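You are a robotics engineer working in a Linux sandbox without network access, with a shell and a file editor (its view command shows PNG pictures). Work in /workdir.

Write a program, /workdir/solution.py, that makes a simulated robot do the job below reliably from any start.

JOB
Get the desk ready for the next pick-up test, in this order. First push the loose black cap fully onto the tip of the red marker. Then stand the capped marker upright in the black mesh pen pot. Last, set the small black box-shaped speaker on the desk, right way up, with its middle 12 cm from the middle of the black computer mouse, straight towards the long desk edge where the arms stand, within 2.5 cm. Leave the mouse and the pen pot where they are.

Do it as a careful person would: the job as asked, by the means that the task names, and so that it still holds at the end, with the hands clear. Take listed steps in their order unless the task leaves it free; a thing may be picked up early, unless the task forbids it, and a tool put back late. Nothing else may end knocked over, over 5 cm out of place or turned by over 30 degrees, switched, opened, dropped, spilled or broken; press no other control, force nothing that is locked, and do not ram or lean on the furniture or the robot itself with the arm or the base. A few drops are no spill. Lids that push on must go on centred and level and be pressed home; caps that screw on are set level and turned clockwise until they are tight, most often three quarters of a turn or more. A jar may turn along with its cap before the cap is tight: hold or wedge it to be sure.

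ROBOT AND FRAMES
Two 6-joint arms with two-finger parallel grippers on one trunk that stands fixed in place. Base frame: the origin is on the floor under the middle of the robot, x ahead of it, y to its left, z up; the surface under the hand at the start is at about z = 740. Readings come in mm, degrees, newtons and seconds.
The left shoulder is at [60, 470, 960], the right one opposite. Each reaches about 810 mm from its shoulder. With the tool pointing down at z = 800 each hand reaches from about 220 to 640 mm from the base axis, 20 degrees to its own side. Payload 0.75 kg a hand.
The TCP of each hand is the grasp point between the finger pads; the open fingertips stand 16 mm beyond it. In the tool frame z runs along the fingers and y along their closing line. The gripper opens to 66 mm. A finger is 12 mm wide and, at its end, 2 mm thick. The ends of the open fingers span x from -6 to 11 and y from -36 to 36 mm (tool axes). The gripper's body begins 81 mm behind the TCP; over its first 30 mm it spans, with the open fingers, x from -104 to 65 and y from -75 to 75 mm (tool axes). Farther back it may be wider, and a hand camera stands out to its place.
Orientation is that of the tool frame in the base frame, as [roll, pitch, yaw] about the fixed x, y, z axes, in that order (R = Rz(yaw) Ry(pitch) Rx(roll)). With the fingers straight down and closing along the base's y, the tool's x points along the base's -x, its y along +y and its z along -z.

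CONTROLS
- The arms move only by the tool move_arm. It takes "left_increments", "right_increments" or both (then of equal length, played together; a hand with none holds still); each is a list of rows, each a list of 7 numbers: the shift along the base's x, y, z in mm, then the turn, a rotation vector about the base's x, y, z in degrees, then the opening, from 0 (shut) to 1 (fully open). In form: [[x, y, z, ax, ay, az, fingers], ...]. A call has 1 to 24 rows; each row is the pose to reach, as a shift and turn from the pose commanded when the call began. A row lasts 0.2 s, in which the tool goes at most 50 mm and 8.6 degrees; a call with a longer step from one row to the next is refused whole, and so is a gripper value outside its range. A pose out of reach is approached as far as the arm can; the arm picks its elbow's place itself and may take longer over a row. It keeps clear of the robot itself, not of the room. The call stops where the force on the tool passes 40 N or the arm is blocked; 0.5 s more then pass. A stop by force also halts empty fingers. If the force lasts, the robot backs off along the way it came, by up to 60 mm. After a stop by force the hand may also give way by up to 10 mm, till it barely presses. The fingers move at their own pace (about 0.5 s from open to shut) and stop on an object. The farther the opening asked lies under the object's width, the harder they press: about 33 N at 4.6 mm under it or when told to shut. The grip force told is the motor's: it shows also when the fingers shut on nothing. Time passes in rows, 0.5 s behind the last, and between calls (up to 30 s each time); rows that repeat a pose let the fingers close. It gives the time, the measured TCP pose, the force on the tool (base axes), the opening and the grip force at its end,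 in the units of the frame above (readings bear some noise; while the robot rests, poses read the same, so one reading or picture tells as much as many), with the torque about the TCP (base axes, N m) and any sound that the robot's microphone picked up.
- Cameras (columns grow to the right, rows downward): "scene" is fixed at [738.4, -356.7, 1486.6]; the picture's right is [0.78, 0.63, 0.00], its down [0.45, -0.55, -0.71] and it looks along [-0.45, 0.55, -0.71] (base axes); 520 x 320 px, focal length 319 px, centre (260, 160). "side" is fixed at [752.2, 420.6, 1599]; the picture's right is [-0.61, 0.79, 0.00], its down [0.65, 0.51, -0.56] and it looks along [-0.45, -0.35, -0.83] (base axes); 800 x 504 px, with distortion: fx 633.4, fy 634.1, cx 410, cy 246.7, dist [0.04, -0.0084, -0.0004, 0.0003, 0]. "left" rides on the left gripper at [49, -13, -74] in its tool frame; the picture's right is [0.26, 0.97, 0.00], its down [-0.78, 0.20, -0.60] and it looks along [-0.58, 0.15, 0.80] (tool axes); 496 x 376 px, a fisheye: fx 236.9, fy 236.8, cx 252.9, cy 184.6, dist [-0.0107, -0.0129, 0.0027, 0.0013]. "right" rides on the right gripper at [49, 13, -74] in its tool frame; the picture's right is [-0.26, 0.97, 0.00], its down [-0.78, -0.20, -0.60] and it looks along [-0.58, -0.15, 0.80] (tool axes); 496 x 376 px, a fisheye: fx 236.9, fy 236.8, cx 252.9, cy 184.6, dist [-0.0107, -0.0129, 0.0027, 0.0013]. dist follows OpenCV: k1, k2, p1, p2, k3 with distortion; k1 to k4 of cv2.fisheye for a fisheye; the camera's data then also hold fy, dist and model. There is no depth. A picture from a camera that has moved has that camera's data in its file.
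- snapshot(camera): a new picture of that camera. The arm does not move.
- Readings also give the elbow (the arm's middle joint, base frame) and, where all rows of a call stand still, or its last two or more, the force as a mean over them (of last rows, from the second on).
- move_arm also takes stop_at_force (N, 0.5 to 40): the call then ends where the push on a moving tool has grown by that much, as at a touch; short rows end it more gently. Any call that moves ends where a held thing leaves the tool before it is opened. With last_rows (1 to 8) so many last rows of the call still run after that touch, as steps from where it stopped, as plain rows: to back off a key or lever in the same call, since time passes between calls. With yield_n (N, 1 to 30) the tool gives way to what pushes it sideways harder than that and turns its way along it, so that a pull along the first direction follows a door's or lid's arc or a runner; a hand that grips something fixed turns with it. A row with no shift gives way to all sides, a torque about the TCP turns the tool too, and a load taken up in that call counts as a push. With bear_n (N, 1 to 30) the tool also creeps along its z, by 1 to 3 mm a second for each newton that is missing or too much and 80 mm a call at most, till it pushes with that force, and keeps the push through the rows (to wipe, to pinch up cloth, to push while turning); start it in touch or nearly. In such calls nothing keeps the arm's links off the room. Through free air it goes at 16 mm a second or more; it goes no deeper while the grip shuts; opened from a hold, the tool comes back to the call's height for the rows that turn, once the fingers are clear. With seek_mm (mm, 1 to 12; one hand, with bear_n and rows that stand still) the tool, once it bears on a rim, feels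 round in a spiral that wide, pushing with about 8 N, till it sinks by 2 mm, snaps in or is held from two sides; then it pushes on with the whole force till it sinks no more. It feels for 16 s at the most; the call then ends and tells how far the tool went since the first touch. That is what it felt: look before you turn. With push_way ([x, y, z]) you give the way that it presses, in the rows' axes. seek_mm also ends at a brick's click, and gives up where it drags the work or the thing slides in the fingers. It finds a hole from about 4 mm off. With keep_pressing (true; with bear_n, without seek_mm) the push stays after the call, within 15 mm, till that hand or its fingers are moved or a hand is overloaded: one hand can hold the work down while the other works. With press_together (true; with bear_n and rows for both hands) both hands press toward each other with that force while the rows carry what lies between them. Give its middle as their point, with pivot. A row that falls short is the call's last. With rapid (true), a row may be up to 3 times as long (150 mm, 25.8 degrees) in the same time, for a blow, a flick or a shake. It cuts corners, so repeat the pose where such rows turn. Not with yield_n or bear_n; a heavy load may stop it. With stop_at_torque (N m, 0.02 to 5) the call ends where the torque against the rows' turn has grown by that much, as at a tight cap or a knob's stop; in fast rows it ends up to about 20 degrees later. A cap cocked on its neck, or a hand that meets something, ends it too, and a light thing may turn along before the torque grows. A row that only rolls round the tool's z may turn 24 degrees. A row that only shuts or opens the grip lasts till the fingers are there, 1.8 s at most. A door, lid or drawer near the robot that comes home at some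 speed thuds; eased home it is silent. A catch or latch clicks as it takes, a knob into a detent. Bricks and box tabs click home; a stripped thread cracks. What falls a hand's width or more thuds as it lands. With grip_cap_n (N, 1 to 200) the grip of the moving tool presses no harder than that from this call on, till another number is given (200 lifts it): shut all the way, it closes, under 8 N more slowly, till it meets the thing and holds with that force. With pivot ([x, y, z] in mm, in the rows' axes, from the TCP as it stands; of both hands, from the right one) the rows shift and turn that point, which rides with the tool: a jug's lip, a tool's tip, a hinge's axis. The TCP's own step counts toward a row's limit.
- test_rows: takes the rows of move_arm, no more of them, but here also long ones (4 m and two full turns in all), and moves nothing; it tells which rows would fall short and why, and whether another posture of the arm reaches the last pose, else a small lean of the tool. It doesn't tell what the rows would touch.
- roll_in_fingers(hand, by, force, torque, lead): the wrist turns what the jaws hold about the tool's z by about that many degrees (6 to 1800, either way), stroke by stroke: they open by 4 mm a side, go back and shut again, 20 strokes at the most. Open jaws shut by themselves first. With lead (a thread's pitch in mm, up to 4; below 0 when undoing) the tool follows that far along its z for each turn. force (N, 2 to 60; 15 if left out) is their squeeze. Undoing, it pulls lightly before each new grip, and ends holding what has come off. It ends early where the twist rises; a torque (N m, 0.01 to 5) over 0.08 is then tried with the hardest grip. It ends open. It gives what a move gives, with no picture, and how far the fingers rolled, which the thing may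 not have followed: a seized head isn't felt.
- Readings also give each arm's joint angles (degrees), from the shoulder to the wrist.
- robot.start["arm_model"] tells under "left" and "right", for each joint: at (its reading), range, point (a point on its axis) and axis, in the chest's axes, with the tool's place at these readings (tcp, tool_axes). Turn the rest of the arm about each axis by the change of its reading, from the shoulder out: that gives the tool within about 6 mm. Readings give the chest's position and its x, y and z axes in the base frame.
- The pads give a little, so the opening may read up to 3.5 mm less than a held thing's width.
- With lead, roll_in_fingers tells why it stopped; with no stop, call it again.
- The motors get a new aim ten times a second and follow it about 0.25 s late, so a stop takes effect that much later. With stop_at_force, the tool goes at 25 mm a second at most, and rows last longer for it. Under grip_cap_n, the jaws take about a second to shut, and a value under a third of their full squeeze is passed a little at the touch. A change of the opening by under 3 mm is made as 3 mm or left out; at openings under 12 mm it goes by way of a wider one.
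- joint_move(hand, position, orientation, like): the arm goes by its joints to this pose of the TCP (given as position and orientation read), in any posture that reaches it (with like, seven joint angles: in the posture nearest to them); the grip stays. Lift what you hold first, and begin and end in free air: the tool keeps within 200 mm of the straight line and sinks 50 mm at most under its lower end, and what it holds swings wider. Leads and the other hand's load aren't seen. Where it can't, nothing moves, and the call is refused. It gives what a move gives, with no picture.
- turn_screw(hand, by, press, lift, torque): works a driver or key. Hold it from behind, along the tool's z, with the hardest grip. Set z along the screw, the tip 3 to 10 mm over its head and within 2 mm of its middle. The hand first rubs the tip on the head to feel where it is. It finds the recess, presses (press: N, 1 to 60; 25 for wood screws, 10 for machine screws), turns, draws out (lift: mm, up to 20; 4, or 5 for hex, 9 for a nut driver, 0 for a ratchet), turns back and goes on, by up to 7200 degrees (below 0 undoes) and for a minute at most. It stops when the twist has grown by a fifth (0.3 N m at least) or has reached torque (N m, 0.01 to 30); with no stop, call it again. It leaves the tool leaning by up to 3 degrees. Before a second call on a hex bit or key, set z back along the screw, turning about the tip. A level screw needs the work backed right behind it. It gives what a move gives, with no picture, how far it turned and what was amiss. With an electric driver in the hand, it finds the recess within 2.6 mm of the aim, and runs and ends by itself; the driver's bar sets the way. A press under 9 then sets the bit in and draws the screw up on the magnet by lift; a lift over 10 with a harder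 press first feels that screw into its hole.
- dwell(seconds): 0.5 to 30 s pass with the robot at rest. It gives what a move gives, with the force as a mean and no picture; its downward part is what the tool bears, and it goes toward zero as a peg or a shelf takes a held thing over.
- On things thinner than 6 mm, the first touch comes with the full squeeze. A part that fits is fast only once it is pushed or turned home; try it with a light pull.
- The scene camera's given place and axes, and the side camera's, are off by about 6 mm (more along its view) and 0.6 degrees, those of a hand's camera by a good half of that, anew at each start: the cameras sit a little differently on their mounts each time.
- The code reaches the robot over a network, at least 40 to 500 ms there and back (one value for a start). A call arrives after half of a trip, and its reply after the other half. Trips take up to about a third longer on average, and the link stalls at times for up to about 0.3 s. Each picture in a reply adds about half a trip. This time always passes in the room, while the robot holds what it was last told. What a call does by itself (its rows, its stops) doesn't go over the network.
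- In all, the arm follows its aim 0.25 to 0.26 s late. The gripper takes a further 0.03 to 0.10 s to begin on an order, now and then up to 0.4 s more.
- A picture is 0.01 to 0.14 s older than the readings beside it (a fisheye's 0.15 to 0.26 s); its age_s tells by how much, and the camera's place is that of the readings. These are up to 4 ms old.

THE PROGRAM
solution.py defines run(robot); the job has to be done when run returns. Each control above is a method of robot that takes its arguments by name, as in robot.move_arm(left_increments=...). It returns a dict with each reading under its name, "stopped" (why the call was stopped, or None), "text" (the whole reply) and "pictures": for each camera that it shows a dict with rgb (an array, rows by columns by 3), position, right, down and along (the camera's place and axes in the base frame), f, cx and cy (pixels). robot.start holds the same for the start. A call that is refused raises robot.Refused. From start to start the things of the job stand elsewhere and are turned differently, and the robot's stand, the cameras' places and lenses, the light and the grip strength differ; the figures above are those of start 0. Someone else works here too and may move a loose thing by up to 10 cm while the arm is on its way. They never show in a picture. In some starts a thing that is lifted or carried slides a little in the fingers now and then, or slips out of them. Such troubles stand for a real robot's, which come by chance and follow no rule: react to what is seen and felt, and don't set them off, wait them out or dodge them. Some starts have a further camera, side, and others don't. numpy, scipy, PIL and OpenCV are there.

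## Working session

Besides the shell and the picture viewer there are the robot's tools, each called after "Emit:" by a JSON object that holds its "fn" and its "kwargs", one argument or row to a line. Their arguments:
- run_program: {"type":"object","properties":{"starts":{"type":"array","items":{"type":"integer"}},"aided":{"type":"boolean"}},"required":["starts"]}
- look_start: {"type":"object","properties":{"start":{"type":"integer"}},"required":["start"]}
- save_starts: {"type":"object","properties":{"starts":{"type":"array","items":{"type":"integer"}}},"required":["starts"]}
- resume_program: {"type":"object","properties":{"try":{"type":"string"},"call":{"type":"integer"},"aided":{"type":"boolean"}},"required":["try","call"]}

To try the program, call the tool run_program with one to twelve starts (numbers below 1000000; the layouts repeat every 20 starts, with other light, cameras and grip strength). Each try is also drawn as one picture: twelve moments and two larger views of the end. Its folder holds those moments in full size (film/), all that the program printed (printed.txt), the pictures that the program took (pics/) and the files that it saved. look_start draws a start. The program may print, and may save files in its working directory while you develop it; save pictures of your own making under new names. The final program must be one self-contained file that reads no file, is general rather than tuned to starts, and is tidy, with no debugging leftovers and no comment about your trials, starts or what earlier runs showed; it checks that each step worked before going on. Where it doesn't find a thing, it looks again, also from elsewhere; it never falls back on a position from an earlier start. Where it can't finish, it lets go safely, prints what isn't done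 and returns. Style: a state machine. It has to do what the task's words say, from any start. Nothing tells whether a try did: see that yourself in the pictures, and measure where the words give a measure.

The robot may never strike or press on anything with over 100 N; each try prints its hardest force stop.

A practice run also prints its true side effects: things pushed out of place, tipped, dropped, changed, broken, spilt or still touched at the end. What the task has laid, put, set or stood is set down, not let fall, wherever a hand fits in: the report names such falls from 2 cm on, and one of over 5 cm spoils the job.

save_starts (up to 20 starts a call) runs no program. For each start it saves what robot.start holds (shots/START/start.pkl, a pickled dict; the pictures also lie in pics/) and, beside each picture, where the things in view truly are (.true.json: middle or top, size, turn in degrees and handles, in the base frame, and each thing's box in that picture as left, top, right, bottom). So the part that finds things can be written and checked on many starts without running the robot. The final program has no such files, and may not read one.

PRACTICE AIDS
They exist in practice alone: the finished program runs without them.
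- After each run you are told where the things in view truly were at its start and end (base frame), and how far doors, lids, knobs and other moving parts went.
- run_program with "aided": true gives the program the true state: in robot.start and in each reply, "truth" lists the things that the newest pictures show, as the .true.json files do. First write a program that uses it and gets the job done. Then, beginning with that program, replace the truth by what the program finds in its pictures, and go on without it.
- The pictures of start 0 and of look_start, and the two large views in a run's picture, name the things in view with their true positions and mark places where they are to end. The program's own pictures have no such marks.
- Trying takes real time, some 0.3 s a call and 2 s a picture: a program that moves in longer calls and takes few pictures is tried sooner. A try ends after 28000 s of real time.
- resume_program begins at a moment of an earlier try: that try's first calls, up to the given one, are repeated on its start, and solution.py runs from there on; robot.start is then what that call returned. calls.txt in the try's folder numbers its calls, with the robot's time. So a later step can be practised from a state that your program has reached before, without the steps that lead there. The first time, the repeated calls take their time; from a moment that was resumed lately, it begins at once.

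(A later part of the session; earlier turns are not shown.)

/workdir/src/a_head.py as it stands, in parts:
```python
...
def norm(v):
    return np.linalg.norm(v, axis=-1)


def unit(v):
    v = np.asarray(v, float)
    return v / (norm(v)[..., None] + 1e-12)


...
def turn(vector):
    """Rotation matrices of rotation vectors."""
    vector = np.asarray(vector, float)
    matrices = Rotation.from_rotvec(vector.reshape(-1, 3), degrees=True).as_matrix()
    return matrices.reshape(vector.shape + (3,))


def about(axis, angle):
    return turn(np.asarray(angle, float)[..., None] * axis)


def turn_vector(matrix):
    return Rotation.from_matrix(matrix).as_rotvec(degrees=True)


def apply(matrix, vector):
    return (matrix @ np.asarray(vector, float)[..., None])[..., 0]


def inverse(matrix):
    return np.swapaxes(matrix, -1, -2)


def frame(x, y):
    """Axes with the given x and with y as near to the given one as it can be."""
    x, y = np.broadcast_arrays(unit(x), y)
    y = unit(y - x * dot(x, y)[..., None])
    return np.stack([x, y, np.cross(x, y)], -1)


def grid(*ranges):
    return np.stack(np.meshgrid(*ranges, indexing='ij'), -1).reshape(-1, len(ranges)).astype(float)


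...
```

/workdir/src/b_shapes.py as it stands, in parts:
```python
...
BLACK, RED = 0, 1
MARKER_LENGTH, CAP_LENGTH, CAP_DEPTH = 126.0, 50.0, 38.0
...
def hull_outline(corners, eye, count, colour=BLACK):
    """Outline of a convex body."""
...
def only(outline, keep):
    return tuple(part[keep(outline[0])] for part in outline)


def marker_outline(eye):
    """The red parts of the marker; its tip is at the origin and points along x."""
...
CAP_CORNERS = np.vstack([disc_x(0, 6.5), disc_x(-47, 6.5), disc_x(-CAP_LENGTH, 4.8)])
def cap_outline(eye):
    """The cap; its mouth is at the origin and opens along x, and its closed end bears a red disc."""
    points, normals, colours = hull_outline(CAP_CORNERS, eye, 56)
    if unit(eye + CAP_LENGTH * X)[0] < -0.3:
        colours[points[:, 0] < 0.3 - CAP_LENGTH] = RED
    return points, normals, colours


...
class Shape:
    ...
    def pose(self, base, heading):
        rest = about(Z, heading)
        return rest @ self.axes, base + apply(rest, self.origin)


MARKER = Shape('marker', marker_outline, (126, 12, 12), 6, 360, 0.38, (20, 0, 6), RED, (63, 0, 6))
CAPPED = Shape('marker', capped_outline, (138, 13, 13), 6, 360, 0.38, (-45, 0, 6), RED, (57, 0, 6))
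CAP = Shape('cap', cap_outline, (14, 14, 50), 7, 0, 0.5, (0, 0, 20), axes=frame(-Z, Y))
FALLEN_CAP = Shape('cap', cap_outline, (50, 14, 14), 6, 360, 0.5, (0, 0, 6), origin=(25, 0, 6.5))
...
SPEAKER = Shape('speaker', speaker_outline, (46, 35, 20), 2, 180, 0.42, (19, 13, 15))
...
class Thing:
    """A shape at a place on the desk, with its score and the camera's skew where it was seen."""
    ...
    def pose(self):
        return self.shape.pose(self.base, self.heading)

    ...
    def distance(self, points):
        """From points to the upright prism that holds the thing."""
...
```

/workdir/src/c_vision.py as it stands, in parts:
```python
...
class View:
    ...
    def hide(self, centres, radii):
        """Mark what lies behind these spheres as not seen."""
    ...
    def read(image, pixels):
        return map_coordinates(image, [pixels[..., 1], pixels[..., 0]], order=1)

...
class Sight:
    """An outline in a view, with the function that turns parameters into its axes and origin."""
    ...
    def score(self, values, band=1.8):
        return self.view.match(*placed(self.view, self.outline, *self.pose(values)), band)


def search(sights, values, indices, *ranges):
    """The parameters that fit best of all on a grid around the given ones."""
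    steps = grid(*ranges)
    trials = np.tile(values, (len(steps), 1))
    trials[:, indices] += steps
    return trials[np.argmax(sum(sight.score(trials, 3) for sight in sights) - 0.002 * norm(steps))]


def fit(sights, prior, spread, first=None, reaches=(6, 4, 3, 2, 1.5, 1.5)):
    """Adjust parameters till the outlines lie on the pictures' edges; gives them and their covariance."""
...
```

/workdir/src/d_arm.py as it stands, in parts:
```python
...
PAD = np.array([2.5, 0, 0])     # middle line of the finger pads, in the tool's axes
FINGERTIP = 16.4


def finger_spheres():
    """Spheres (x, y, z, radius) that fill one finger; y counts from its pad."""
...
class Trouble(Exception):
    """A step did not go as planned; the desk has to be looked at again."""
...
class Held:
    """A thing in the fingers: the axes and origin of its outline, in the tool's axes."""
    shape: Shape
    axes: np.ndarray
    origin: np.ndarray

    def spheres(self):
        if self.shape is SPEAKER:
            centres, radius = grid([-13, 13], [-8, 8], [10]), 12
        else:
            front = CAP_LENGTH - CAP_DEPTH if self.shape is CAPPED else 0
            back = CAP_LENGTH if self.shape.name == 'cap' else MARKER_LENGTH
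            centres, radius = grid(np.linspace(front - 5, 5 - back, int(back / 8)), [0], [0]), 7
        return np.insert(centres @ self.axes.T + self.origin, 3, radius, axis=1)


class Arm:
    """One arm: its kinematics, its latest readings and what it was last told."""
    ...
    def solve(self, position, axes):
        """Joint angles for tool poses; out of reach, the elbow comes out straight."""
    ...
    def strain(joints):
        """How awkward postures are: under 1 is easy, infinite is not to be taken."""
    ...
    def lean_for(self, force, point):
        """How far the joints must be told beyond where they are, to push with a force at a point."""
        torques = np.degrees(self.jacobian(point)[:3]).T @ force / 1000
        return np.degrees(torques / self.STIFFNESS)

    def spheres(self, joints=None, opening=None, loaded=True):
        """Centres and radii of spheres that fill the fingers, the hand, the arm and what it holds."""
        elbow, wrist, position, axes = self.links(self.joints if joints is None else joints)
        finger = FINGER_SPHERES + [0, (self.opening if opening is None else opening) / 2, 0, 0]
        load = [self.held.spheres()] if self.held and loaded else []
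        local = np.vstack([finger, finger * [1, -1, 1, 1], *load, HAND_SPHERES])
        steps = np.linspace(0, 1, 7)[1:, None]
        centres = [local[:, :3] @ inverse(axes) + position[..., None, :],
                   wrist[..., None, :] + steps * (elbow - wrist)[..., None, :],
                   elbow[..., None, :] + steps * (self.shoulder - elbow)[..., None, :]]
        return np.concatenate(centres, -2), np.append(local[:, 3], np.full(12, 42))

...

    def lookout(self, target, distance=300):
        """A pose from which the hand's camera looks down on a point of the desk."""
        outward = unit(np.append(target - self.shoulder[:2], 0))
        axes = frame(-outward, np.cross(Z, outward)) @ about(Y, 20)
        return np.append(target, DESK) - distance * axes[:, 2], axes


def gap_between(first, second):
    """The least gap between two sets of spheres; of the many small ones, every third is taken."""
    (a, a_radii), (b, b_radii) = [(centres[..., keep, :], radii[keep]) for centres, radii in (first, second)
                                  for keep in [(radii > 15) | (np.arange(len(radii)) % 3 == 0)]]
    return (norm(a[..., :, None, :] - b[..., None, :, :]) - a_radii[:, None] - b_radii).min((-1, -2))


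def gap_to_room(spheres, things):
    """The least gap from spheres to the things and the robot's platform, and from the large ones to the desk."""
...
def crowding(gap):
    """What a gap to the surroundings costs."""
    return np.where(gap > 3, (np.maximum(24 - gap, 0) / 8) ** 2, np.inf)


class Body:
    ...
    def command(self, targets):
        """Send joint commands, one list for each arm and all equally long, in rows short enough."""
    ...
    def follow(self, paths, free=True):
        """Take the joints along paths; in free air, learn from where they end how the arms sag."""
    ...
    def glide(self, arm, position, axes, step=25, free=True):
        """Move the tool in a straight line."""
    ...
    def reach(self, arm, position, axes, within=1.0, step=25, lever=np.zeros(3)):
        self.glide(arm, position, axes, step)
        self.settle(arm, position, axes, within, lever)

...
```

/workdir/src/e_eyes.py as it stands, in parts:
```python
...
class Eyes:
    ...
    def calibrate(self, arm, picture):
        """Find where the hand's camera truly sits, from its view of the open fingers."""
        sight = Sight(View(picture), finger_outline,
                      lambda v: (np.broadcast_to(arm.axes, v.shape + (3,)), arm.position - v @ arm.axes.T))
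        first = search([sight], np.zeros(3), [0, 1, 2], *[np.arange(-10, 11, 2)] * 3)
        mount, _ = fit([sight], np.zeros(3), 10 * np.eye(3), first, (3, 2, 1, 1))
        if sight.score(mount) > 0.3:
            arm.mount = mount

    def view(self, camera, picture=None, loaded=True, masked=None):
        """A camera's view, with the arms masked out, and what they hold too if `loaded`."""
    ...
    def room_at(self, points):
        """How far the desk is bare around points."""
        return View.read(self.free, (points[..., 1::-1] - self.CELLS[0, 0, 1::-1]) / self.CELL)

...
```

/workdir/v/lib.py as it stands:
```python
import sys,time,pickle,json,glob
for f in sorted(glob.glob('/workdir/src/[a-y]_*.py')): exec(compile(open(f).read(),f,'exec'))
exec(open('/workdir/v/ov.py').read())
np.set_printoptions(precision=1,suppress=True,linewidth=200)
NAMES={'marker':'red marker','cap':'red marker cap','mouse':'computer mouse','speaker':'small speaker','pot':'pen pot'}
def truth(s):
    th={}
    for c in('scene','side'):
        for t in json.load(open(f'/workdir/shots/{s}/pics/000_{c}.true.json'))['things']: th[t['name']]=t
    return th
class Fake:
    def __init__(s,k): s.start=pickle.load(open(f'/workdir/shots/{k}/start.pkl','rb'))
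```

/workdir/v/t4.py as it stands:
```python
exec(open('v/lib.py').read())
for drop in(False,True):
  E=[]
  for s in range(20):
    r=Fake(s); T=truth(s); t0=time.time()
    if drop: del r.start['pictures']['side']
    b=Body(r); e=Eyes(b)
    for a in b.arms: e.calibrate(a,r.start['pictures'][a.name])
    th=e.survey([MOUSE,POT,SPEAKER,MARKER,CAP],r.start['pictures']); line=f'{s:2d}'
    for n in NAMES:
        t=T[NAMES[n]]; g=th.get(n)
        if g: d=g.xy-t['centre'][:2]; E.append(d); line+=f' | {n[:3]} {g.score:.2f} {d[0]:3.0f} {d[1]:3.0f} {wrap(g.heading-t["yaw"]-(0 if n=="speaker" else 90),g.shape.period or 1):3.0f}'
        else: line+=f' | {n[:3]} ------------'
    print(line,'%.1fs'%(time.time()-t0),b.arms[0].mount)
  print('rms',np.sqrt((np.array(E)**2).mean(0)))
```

```bash
cd /workdir; python3 - <<'E'
import re
def sub(f,a,b):
    s=open(f).read(); assert a in s,(f,a); open(f,'w').write(s.replace(a,b,1))
# cap outline: red disc only matters for a lying cap
sub('src/b_shapes.py','''    """The cap; its mouth is at the origin and opens along x, and its closed end bears a red disc."""
    points, normals, colours = hull_outline(CAP_CORNERS, eye, 56)
    if unit(eye + CAP_LENGTH * X)[0] < -0.3:
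        colours[points[:, 0] < 0.3 - CAP_LENGTH] = RED
    return points, normals, colours
''','''    """The cap; its mouth is at the origin and opens along x, and its closed end bears a red disc."""
    points, normals, colours = hull_outline(CAP_CORNERS, eye, 56)
    if unit(eye + CAP_LENGTH * X)[0] < -0.3 and norm(eye) < 400:
        colours[points[:, 0] < 0.3 - CAP_LENGTH] = RED
    return points, normals, colours
''')
sub('src/c_vision.py','''def search(sights, values, indices, *ranges):
    """The parameters that fit best of all on a grid around the given ones."""
    steps = grid(*ranges)
    trials = np.tile(values, (len(steps), 1))
    trials[:, indices] += steps
    return trials[np.argmax(sum(sight.score(trials, 3) for sight in sights) - 0.002 * norm(steps))]
''','''def search(sights, prior, spread, count=1200):
    """The parameters that fit best, of many drawn ever more narrowly from their covariance."""
    random, root = np.random.default_rng(0), np.linalg.cholesky(spread)
    best = np.zeros(len(prior))
    for width in (1.4, 0.7, 0.3):
        draws = best + width * random.normal(size=(count, len(prior)))
        draws[count // 2] = best
        scores = sum(sight.score(prior + draws @ root.T, 1.5 + width) for sight in sights)
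        best = draws[np.argmax(scores - 0.002 * dot(draws, draws))]
    return prior + root @ best
''')
sub('src/e_eyes.py','''        first = search([sight], np.zeros(3), [0, 1, 2], *[np.arange(-10, 11, 2)] * 3)
        mount, _ = fit([sight], np.zeros(3), 10 * np.eye(3), first, (3, 2, 1, 1))
''','''        doubt = np.zeros(3), 12 * np.eye(3)
        mount, _ = fit([sight], *doubt, search([sight], *doubt), (3, 2, 1, 1))
''')
sub('src/d_arm.py','''    def lookout(self, target, distance=300):
        """A pose from which the hand's camera looks down on a point of the desk."""
        outward = unit(np.append(target - self.shoulder[:2], 0))
        axes = frame(-outward, np.cross(Z, outward)) @ about(Y, 20)
        return np.append(target, DESK) - distance * axes[:, 2], axes
''','''    def lookout(self, ahead, aside):
        """A pose from which the hand's camera looks down on a point of the desk, `aside` to its own side."""
        target = np.array([ahead, self.side * aside, self.shoulder[2]])
        outward = unit(target - self.shoulder)
        return target - 200 * outward + (DESK + 260 - target[2]) * Z, frame(-outward, np.cross(Z, outward))

    def carried(self, axes, origin):
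        """A pose in the tool's axes, in the base frame as read."""
        return self.axes @ axes, self.position + origin @ self.axes.T
''')
sub('src/d_arm.py','''    def spheres(self):
        if self.shape is SPEAKER:''','''    DOUBT = np.array([4, 0.6, 2.5, 5, 0.8])    # of the values that `moved` takes

    def moved(self, values):
        """Axes and origin after a shift (3 values) and a turn about its y and z (2) between the pads."""
        twist, pads = turn(values[..., 3:5] @ self.axes.T[1:]), PAD + 10 * Z
        return twist @ self.axes, pads + apply(twist, self.origin - pads) + values[..., :3] @ self.axes.T

    def tool_pose(self, axes, origin):
        """Where the tool is when the thing has a pose."""
        axes = axes @ self.axes.T
        return origin - axes @ self.origin, axes

    def spheres(self):
        if self.shape is SPEAKER:''')
sub('src/d_arm.py','''    origin: np.ndarray

    DOUBT''','''    origin: np.ndarray
    DOUBT''')
E
python3 v/t4.py 2>&1 | cut -c1-170 | awk 'NR<=3 || NR>=21'
```

```text
 0 | mar 1.29  -3  -2  -0 | cap 0.35  -4  -2  -0 | mou 1.09  -4  -1   1 | spe 1.48  -4  -4  -1 | pot 1.18  -2  -3  -0 4.8s [-2.1 -1.   2.5]
 1 | mar 1.66   5  -3   0 | cap 1.13   5  -4   0 | mou 1.61   6  -3   2 | spe 1.44   4  -2   0 | pot 1.06   5  -3   0 5.5s [-2.7  2.   6.8]
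 2 | mar 1.50   6  -3   0 | cap 0.83   5  -3   0 | mou 1.53   5  -3   0 | spe 1.55   5  -2  -0 | pot 1.19   5  -2  -0 5.5s [-0.3  0.  -0.9]
rms [4.  2.6]
 0 | mar 0.76  -4  -2  -0 | cap ------------ | mou 0.82  -4  -1   1 | spe 0.93  -4  -4  -4 | pot 0.83  -1  -2  -0 3.2s [-2.1 -1.   2.5]
 1 | mar 1.10   4  -5   1 | cap 0.63   3  -5  -0 | mou 1.15   5  -3   2 | spe 0.83   1  -3   1 | pot 0.78   3  -4  -0 3.8s [-2.7  2.   6.8]
 2 | mar 0.93   6  -3  -0 | cap 0.43   5  -3  -0 | mou 1.08   4  -3   0 | spe 0.92   5  -2  -4 | pot 0.88   5  -2  -0 3.8s [-0.3  0.  -0.9]
 3 | mar 0.42   5   1   0 | cap 0.31   3  -1   0 | mou 0.78   3   0   2 | spe 0.78   2  -1   2 | pot 1.05   5   1  -0 3.8s [ 4.1 -0.2 -3.6]
 4 | mar 0.70   9  -5  -0 | cap 0.21   6  -5  -0 | mou 0.62   6  -5  -0 | spe 0.84   9  -6  -0 | pot 1.06   7  -3  -0 3.3s [ 2.6 -0.6 -3.7]
 5 | mar 0.82   6  -2   0 | cap 0.24   6  -1  -0 | mou 0.87   6  -1   2 | spe 0.97   5  -2   2 | pot 1.04   5  -1  -0 3.5s [ 1.4 -3.9  0.9]
 6 | mar 1.41   9  -8  -0 | cap 0.69  10  -8   0 | mou 0.76  10 -10   1 | spe 1.28   9  -6   0 | pot 0.73   8  -5   0 3.9s [ 1.8 -1.  -4.9]
 7 | mar 1.32   5  -0   1 | cap 0.72   3  -1   0 | mou 1.33   4  -0   2 | spe 0.89   3   0   2 | pot 0.64   1  -1   0 3.4s [ 1.8  0.2 -0.1]
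 8 | mar 0.43   3   1  -0 | cap 0.51   2   0   0 | mou 1.12   2   1   1 | spe 0.69   2  -0   2 | pot 0.91   3  -0   0 3.6s [-2.   3.4 -1.6]
 9 | mar 1.07   5  -1  -0 | cap 0.24   4  -1   0 | mou 0.92   4  -1   0 | spe 0.52   4  -1   0 | pot 0.71   4   1   0 3.4s [ 0.3 -0.6  2.4]
10 | mar 1.44  -1  -0  -0 | cap 0.67  -3  -2   0 | mou 1.32  -2   0   1 | spe 1.29  -3  -1   0 | pot 0.72  -0  -1   0 3.5s [-0.9 -1.1 -2.1]
11 | mar 1.51   9   2   1 | cap 0.79   9   2  -0 | mou 1.40  10   1   1 | spe 1.22   7   2   1 | pot 1.00   5   1  -0 4.1s [-3.4  1.8  7.1]
12 | mar 1.10   5  -3   0 | cap 0.61   5  -2   0 | mou 0.80   3   0   2 | spe 0.48   3  -1   1 | pot 0.91  -1  -1   0 3.6s [-3.4  0.4  0.7]
13 | mar 0.86   2  -3   0 | cap 0.33   3  -2  -0 | mou 0.80   2  -1   2 | spe 0.74   1  -3  -0 | pot 0.70   2  -3  -0 3.4s [-8.1  1.2  4. ]
14 | mar 1.25  -6  -0  -0 | cap 0.33  -6  -0   0 | mou 1.43  -6   1   1 | spe 1.51  -5  -2   0 | pot 1.13  -3  -0   0 3.5s [ 2.2  0.2 -4.2]
15 | mar 0.90   0   5  -0 | cap 0.64  -1   4   0 | mou 1.52  -0   4   1 | spe 1.23  -1   5   1 | pot 1.14  -0   5   0 3.6s [ 2.6 -2.1 -2.6]
16 | mar 0.49   3  -5   1 | cap 0.73   4  -4   0 | mou 0.97   4  -3   3 | spe 0.96   3  -5   3 | pot 0.89   3  -5   0 3.3s [-0.9  1.1  3.8]
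17 | mar 0.96   7  -1  -0 | cap 0.42  11  -1   0 | mou 0.83  10  -2 -178 | spe 0.88   9   1  -0 | pot 0.86   5   1   0 3.5s [-0.2 -0.2 -3.6]
18 | mar 1.08   4  -0  -0 | cap 0.31   2  -1  -0 | mou 1.09   2   0   1 | spe 0.90   1  -1   1 | pot 0.96   3  -0  -0 3.7s [ 1.4 -2.5 -2.7]
19 | mar 0.74  -2  -3  -1 | cap 0.51  -2  -5   0 | mou 0.95  -2  -2  -0 | spe 0.64   1  -4   1 | pot 0.90   2  -3   0 3.4s [-2.1  0.7  0.8]
rms [5.  3.1]
```

```bash
cd /workdir; sed -i "s/CAP = Shape('cap', cap_outline, (14, 14, 50), 7, 0, 0.5,/CAP = Shape('cap', cap_outline, (14, 14, 50), 7, 0, 0.42,/" src/b_shapes.py
cat > src/f_plan.py <<'E'
# ---------------------------------------------------------------- planning

DOWN = frame(X, -Y)     # the tool's axes with the fingers straight down


@dataclass(frozen=True)
class Grips:
    """The ways to take a thing off the desk."""
    height: float       # of the point between the pads
    clear: float        # height of the fingertips
    opening: float      # of the fingers on their way down
    places: tuple       # of that point, along the thing's heading
    headings: tuple     # of the tool's x, from the thing's heading
    pitches: tuple      # the most welcome one first
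    rolls: tuple = (0,)
    twists: tuple = (0,)


ROLLS = (0, -6, 6, -12, 12)
ALL_ROUND = tuple(range(0, 360, 10))
GRIPS = {MARKER: Grips(6, 0.5, 30, (8,), (0,), (28, 20, 12), ROLLS),
         CAP: Grips(37, 27, 40, (0,), ALL_ROUND, (-35, -28, -42)),
         FALLEN_CAP: Grips(6.5, 0.5, 30, (-12,), (0,), (34, 26), ROLLS),
         CAPPED: Grips(6, 0.5, 30, (55,), (180,), (34, 26), ROLLS),
         SPEAKER: Grips(10, 4, 66, (0,), (0, 90, 180, 270), (-10, 5, -24, 20, -35, -43), (0, -7, 7), (0, -15, 15))}


def any_grips(shape):
    """All ways to take a thing that is only to be put elsewhere."""
    if shape in (CAP, SPEAKER):
        return GRIPS[shape]
    return replace(GRIPS[shape], places=(0,) if shape is FALLEN_CAP else (0, -22, 22), headings=(0, 180),
                   pitches=(0, 15, -15, 30, -30, -42))


@dataclass
class Pose:
    """A pose of the tool, what it costs, and how the thing sits in the fingers there."""
    cost: float = np.inf
    position: np.ndarray = None
    axes: np.ndarray = None
    held: Held = None

    def back(self, distance):
        return self.position - distance * self.axes[:, 2]


def cheapest(arm, positions, axes, costs, ways, things, opening, held=None):
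    """The index and the cost of the best of many poses, each with the shifts from which it is approached."""
    joints = arm.solve(positions + ways, axes)
    costs = costs + arm.strain(joints).max(0)
    few = np.argsort(costs)[:60]
    costs = costs[few] + crowding(gap_to_room(arm.spheres(joints[:, few], opening, held), things).min(0))
    return few[np.argmin(costs)], costs.min()


def grasp_poses(thing, grips):
    """Positions, axes and costs of all grips on a thing, and how each holds it."""
    place, heading, pitch, roll, twist = grid(grips.places, grips.headings, grips.pitches, grips.rolls, grips.twists).T
    level = about(Z, heading) @ DOWN @ about(Y, pitch)
    ahead, along = -level[:, 2, 0], -level[:, 2, 2]
    depth = FINGERTIP + (5 * abs(ahead) + grips.clear - grips.height) / along
    pads, points = PAD + depth[:, None] * Z, place[:, None] * X + grips.height * Z
    axes = about(Z, thing.heading + heading + twist) @ about(X, roll) @ DOWN @ about(Y, pitch)
    raised = np.radians(abs(roll))[:, None] * (thing.shape.size[1] / 2 + 3) * Z
    positions = thing.base + points @ about(Z, thing.heading).T + raised - apply(axes, pads)
    costs = (roll / 8) ** 2 + (twist / 13) ** 2 + (place / 60) ** 2 + abs(pitch - GRIPS[thing.shape].pitches[0]) / 25
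    if thing.shape is SPEAKER:
        costs += heading % 180 / 90
    return positions, axes, costs, inverse(level) @ thing.shape.axes, pads + apply(
        inverse(level), thing.shape.origin - points)


def plan_grasp(arm, thing, grips, others, like=None):
    """The best grip on a thing; with `like`, one whose axes differ little from those."""
    positions, axes, costs, held_axes, held_origins = grasp_poses(thing, grips)
    if like is not None:
        costs += (norm(turn_vector(axes @ like.T)) / 12) ** 2
    ways = -np.array([0, 40, 100])[:, None, None] * axes[..., 2]
    best, cost = cheapest(arm, positions, axes, costs, ways, others, grips.opening)
    return Pose(cost, positions[best], axes[best], Held(thing.shape, held_axes[best], held_origins[best]))


def plan_set_down(arm, held, spots, headings, others, costs=0):
    """The best way to set a held thing down, of the given spots and headings."""
    positions, axes = held.tool_pose(*held.shape.pose(np.insert(spots, 2, DESK, axis=-1), headings))
    ways = np.stack([0 * positions, 0 * positions + 30 * Z, -60 * axes[..., 2]])
    best, cost = cheapest(arm, positions, axes, costs, ways, others, GRIPS[held.shape].opening)
    return Pose(cost, positions[best], axes[best], held)


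def plan_delivery(arm, held, spot, others):
    return plan_set_down(arm, held, np.tile(spot, (len(ALL_ROUND), 1)), np.array(ALL_ROUND), others)


def plan_relay(arm, held, takers, others, eyes):
    """The best way to set a held thing on bare desk, where one of the takers has a good grip on it."""
    shape = held.shape
    options = grid(np.arange(290, 520, 30), np.arange(-210, 211, 30), np.arange(0, 360, 20))
    bases, headings = np.insert(options[:, :2], 2, DESK, axis=1), options[:, 2]
    ends = bases + np.array([-0.5, 0, 0.5])[:, None, None] * shape.size[0] * about(Z, headings)[..., 0]
    room = np.min([eyes.room_at(ends) - 15] + [thing.distance(ends) - 0.7 * thing.shape.size[2] for thing in others],
                  axis=(0, 1))
    grips = replace(GRIPS[shape], rolls=(0,), twists=(0,), pitches=GRIPS[shape].pitches[:2])
    positions, axes, costs, _, _ = grasp_poses(Thing(shape, np.zeros(3), 0), grips)
    rests = about(Z, headings)[:, None]
    taking = np.min([taker.strain(taker.solve(bases[:, None] + apply(rests, positions), rests @ axes)) + costs
                     for taker in takers], axis=(0, 2))
    return plan_set_down(arm, held, options[:, :2], headings, others,
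                         2 * taking + 2 * crowding(0.4 * room) + norm(bases - arm.position) / 300)


def plan_standing(arm, held, pot, others):
    """The best way to stand the capped marker in the pot, leaning a little towards the wall near its foot."""
    heading, lean = grid(ALL_ROUND, [-7, 7]).T
    axes = about(Z, heading) @ about(Y, lean) @ frame(Z, Y)
    feet = pot.base + 13 * unit(axes[..., 0] * [1, 1, 0]) + 4 * Z
    positions, tools = held.tool_pose(axes, feet + MARKER_LENGTH * axes[..., 0])
    ways = np.array([0, 60, 115])[:, None, None] * Z
    towards_hand = dot(axes[..., :2, 0], tools[..., :2, 2]) < 0
    best, cost = cheapest(arm, positions, tools, 0.5 * towards_hand, ways, others, 40)
    return Pose(cost, positions[best], tools[best], held)


def with_cap_on(cap):
    """How the capped marker sits in the fingers that hold its cap."""
    return Held(CAPPED, cap.axes * [-1, -1, 1], cap.origin - CAP_DEPTH * cap.axes[:, 0])


def plan_meeting(holder, capper, things, eyes):
    """Poses for both hands in which the cap's mouth faces the marker's tip, and both cameras see them well."""
    random = np.random.default_rng(0)
    middle = np.array([370, 0, DESK + 190, 0, 20, 180, 0])
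    widths = np.array([70, 90, 50, 90, 25, 110, 12])
    options, costs = np.empty((0, 8)), np.empty(0)
    for count, narrowing in ((9000, 0), (1500, 0.2), (800, 0.08)):
        if narrowing:
            trials = options[np.argsort(costs)[random.integers(0, 10, count)]]
            trials[:, :7] += narrowing * widths * random.normal(size=(count, 7))
        else:
            trials = np.c_[middle + widths * random.normal(size=(count, 7)), random.choice([-1, 1], count)]
        poses = meeting_poses(holder, capper, trials)
        joints = [arm.solve(*pose) for arm, pose in zip((holder, capper, capper), poses)]
        cost = (sum(map(Arm.strain, joints)) + (trials[:, 6] / 14) ** 2 + abs(trials[:, 2] - DESK) / 100
                + (np.minimum(trials[:, 4], 0) / 8) ** 2)
        few = np.argsort(cost)[:120]
        spheres = [arm.spheres(q[few]) for arm, q in zip((holder, capper), joints)]
        cost = cost[few] + crowding(gap_between(*[(c[:, r > 7.5], r[r > 7.5]) for c, r in spheres]))
        for (centres, radii), (position, axes) in zip(spheres, poses):
            cost += crowding(np.minimum(gap_to_room((centres, radii), things), centres[..., 2].min(-1) - DESK) / 2)
            eye = position[few] + apply(axes[few], HAND_CAMERA)
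            ray = unit(trials[few, :3] - eye)
            behind = eye + ray * ((DESK - eye[:, 2]) / np.minimum(ray[:, 2], -0.01))[:, None]
            cost += 4 * np.clip(1 - eyes.room_at(behind) / 70, 0, 1) ** 2
        options, costs = np.vstack([options, trials[few]]), np.append(costs, cost)
    return [Pose(costs.min(), *pose) for pose in meeting_poses(holder, capper, options[np.argmin(costs)])][::2]


def meeting_poses(holder, capper, values):
    """Tool poses of the marker's hand and of the cap's hand, home and apart.

    The values are the tip's place; the marker's bearing, slope and roll; and the roll between the hands,
    as its excess over a quarter turn and its sense.
    """
    bearing, slope, roll, excess, sense = np.moveaxis(values[..., 3:], -1, 0)
    marker = about(Z, bearing) @ about(Y, -slope) @ about(X, roll)
    cap = marker @ about(X, sense * (90 + excess)) * [-1, -1, 1]
    return [holder.held.tool_pose(marker, values[..., :3])] + [
        capper.held.tool_pose(cap, values[..., :3] + gap * marker[..., 0]) for gap in (-CAP_DEPTH, FIRST_GAP)]


E
cat > src/g_join.py <<'E'
# ---------------------------------------------------------------- capping

class Join:
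    """Guides the cap onto the marker, with each hand's camera watching both parts.

    It keeps 19 values with their covariance: how the marker and the cap sit in their fingers (5 each),
    how far the cap's hand is from where it is read (3), and how each hand is skewed (3 each).
    """
    DOUBT = np.r_[Held.DOUBT, Held.DOUBT, [7] * 3, [2.5] * 6]
    DRIFT = np.r_[[0.5, 0.05, 0.3, 0.4, 0.1] * 2, [0.7] * 3, [0.3] * 6]

    def __init__(self, body, eyes, holder, capper):
        self.body, self.eyes, self.hands = body, eyes, (holder, capper)
        self.values, self.spread = np.zeros(19), np.diag(self.DOUBT ** 2)

    def hand(self, k, values):
        """True axes and position of the marker's hand (0) or the cap's (1)."""
        arm = self.hands[k]
        return turn(values[..., 13 + 3 * k:16 + 3 * k]) @ arm.axes, arm.position + k * values[..., 10:13]

    def in_fingers(self, k, values):
        return self.hands[k].held.moved(values[..., 5 * k:5 * k + 5])

    def part(self, k, values):
        """True axes and origin of the marker (0) or the cap (1)."""
        (axes, position), (held_axes, origin) = self.hand(k, values), self.in_fingers(k, values)
        return axes @ held_axes, position + apply(axes, origin)

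    def seen_from(self, k, values, axes, origin):
        """Where a true pose appears to be from one of the hands."""
        hand_axes, position = self.hand(k, values)
        return self.hands[k].carried(inverse(hand_axes) @ axes, apply(inverse(hand_axes), origin - position))

    def offset(self):
        """The gap from the tip to the mouth, how far the mouth is off the marker's line, and the tilt."""
        (axes, tip), (cap_axes, mouth) = self.part(0, self.values), self.part(1, self.values)
        apart = (mouth - tip) @ axes
        return apart[0], norm(apart[1:]), np.degrees(norm(np.cross(axes[:, 0], cap_axes[:, 0])))

    def sights(self):
        """The marker and the cap from their own hands, then from the other's."""
        gap = self.offset()[0]

        def bare_marker(eye):
            shadow = 7 * max(eye[0] - gap, 0) / norm(eye[1:])
            return only(marker_outline(eye), lambda p: p[:, 0] < gap - shadow - 1.5)

        def cap_sides(eye):
            return only(cap_outline(eye), lambda p: (p[:, 0] < -0.5) | (eye[0] < 0) | (gap > 4))

        views = []
        for k, arm in enumerate(self.hands):
            other = self.hands[1 - k]
            centres, radii = other.spheres(loaded=False)
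            axes, position = self.hand(1 - k, self.values)
            centres = position + (centres - other.position) @ other.axes @ axes.T
            views.append(self.eyes.view(arm.name, masked=[arm], loaded=False))
            views[k].hide(self.seen_from(k, self.values, axes, centres)[1], radii + 2)
        return [Sight(views[k], (bare_marker, cap_sides)[part],
                      lambda v, k=k, part=part: self.seen_from(k, v, *self.part(part, v)))
                for k, part in ((0, 0), (1, 1), (1, 0), (0, 1))]

    def look(self, widely):
        """Update the values from a picture of each hand's camera."""
        sights = self.sights()
        prior = first = self.values
        spread = self.spread + np.diag(self.DRIFT ** 2)
        if widely:
            first = search(sights[:2], prior, spread, 300)
            first = search(sights, *fit(sights[:2], prior, spread, first, (2, 1.5, 1)))
        self.values, self.spread = fit(sights, prior, spread, first, (2.5, 2, 1.5, 1, 0.8))
        return [sight.score(self.values, 1.2) for sight in sights]

    def aim(self, gap):
        """The pose, as read, in which the cap's hand holds the mouth on the marker's line at a gap."""
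        (axes, tip), (cap_axes, mouth) = self.part(0, self.values), self.part(1, self.values)
        capper = self.hands[1]
        hand_axes, position = self.hand(1, self.values)
        twist = turn(np.degrees(np.cross(axes[:, 0], cap_axes[:, 0])))
        goal = tip + gap * axes[:, 0] - twist @ (mouth - position)
        return capper.position + goal - position, capper.axes @ hand_axes.T @ twist @ hand_axes

    def align(self):
        """Bring the mouth over the tip step by step, going on only when the pictures show it in line."""
        self.look(widely=True)
        for gap, miss, tilt in ((20, 4, 5), (10, 2, 4), (2, 1.2, 3), (-10, 0.7, 1.8)):
            for attempt in range(5):
                self.body.reach(self.hands[1], *self.aim(gap), within=0.6 * miss, step=8,
                                lever=self.in_fingers(1, self.values)[1])
                scores = self.look(widely=gap > 5)
                if min(scores[:3]) < 0.25 or (gap < 5 and scores[3] < 0.1):
                    raise Trouble('the hand cameras do not show both the cap and the marker')
                offset = self.offset()
                if abs(offset[0] - gap) < 3 and offset[1] < miss * (1 + 0.3 * attempt) and offset[2] < tilt + attempt:
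                    break
            else:
                raise Trouble('the cap does not come into line with the marker')

    def squeeze(self, joints, force):
        """Tell both arms as far past these postures as makes them push the parts together with a force."""
        axes, tip = self.part(0, self.values)
        self.body.command({arm: np.linspace(arm.command, q + arm.sag + arm.lean_for(way * force * axes[:, 0], tip), 5)
                           [[1, 2, 3, 4, 4]] for arm, q, way in zip(self.hands, joints, (1, -1))})

    def slide_on(self):
        """Push the cap lightly over the marker's neck, circling where it catches."""
        holder, capper = self.hands
        for radius in (0, 2, 3.5, 5):
            axes = self.part(0, self.values)[0]
            position, tool = self.aim(-27)
            shares = np.linspace(0, 1, 24)[1:, None]
            angles = 6 * np.pi * shares
            circle = radius * np.sin(np.pi * shares) * (np.cos(angles) * axes[:, 1] + np.sin(angles) * axes[:, 2])
            line = capper.position + np.minimum(4 * shares, 1) * (position - capper.position)
            self.body.follow({capper: capper.solve((line + circle)[:23 if radius else 6], tool)}, free=False)
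            if self.offset()[0] < -21:
                return
        raise Trouble('the cap catches on the marker')

    def press(self):
        """Push the cap home, harder and harder till it snaps on."""
        holder, capper = self.hands
        joints = holder.joints, capper.solve(*self.aim(-CAP_DEPTH))
        self.body.heard = ''
        for force in (5, 12, 18, 23, 27, 31, 35):
            self.squeeze(joints, force)
            if 'snap' in self.body.heard:
                break
        joints = holder.joints, capper.joints
        self.squeeze(joints, 8)
        self.squeeze(joints, 0)
        self.spread = self.spread + np.diag((3 * self.DRIFT) ** 2)
        self.look(widely=False)
        if self.offset()[0] > (4 if 'snap' in self.body.heard else 0.5) - CAP_DEPTH:
            raise Trouble('the cap has not gone home')

    def draw_apart(self):
        """Draw the cap straight off the tip."""
        if all(arm.held for arm in self.hands):
            self.body.glide(self.hands[1], self.hands[1].position + max(FIRST_GAP - self.offset()[0], 0)
                            * self.part(0, self.values)[0][:, 0], self.hands[1].axes, step=10)


E
python3 - <<'E'
def sub(f,a,b):
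    s=open(f).read(); assert a in s,(f,a); open(f,'w').write(s.replace(a,b,1))
sub('/workdir/src/d_arm.py','FINGERTIP = 16.4\n','FINGERTIP = 16.4\nHAND_CAMERA = np.array([49.0, 0, -74])\nFIRST_GAP = 32.0                # between the tip and the cap where the hands meet\n')
sub('/workdir/src/d_arm.py','''    def spheres(self, joints=None, opening=None, loaded=True):''','''    def spheres(self, joints=None, opening=None, loaded=True):''')
sub('/workdir/src/d_arm.py','''        return self.axes @ axes, self.position + origin @ self.axes.T
''','''        return self.axes @ axes, self.position + apply(self.axes, origin)
''')
sub('/workdir/src/f_plan.py','def cheapest(arm, positions, axes, costs, ways, things, opening, held=None):','def cheapest(arm, positions, axes, costs, ways, things, opening):')
sub('/workdir/src/f_plan.py','arm.spheres(joints[:, few], opening, held)','arm.spheres(joints[:, few], opening, False)')
E
```

```text
(no output)
```

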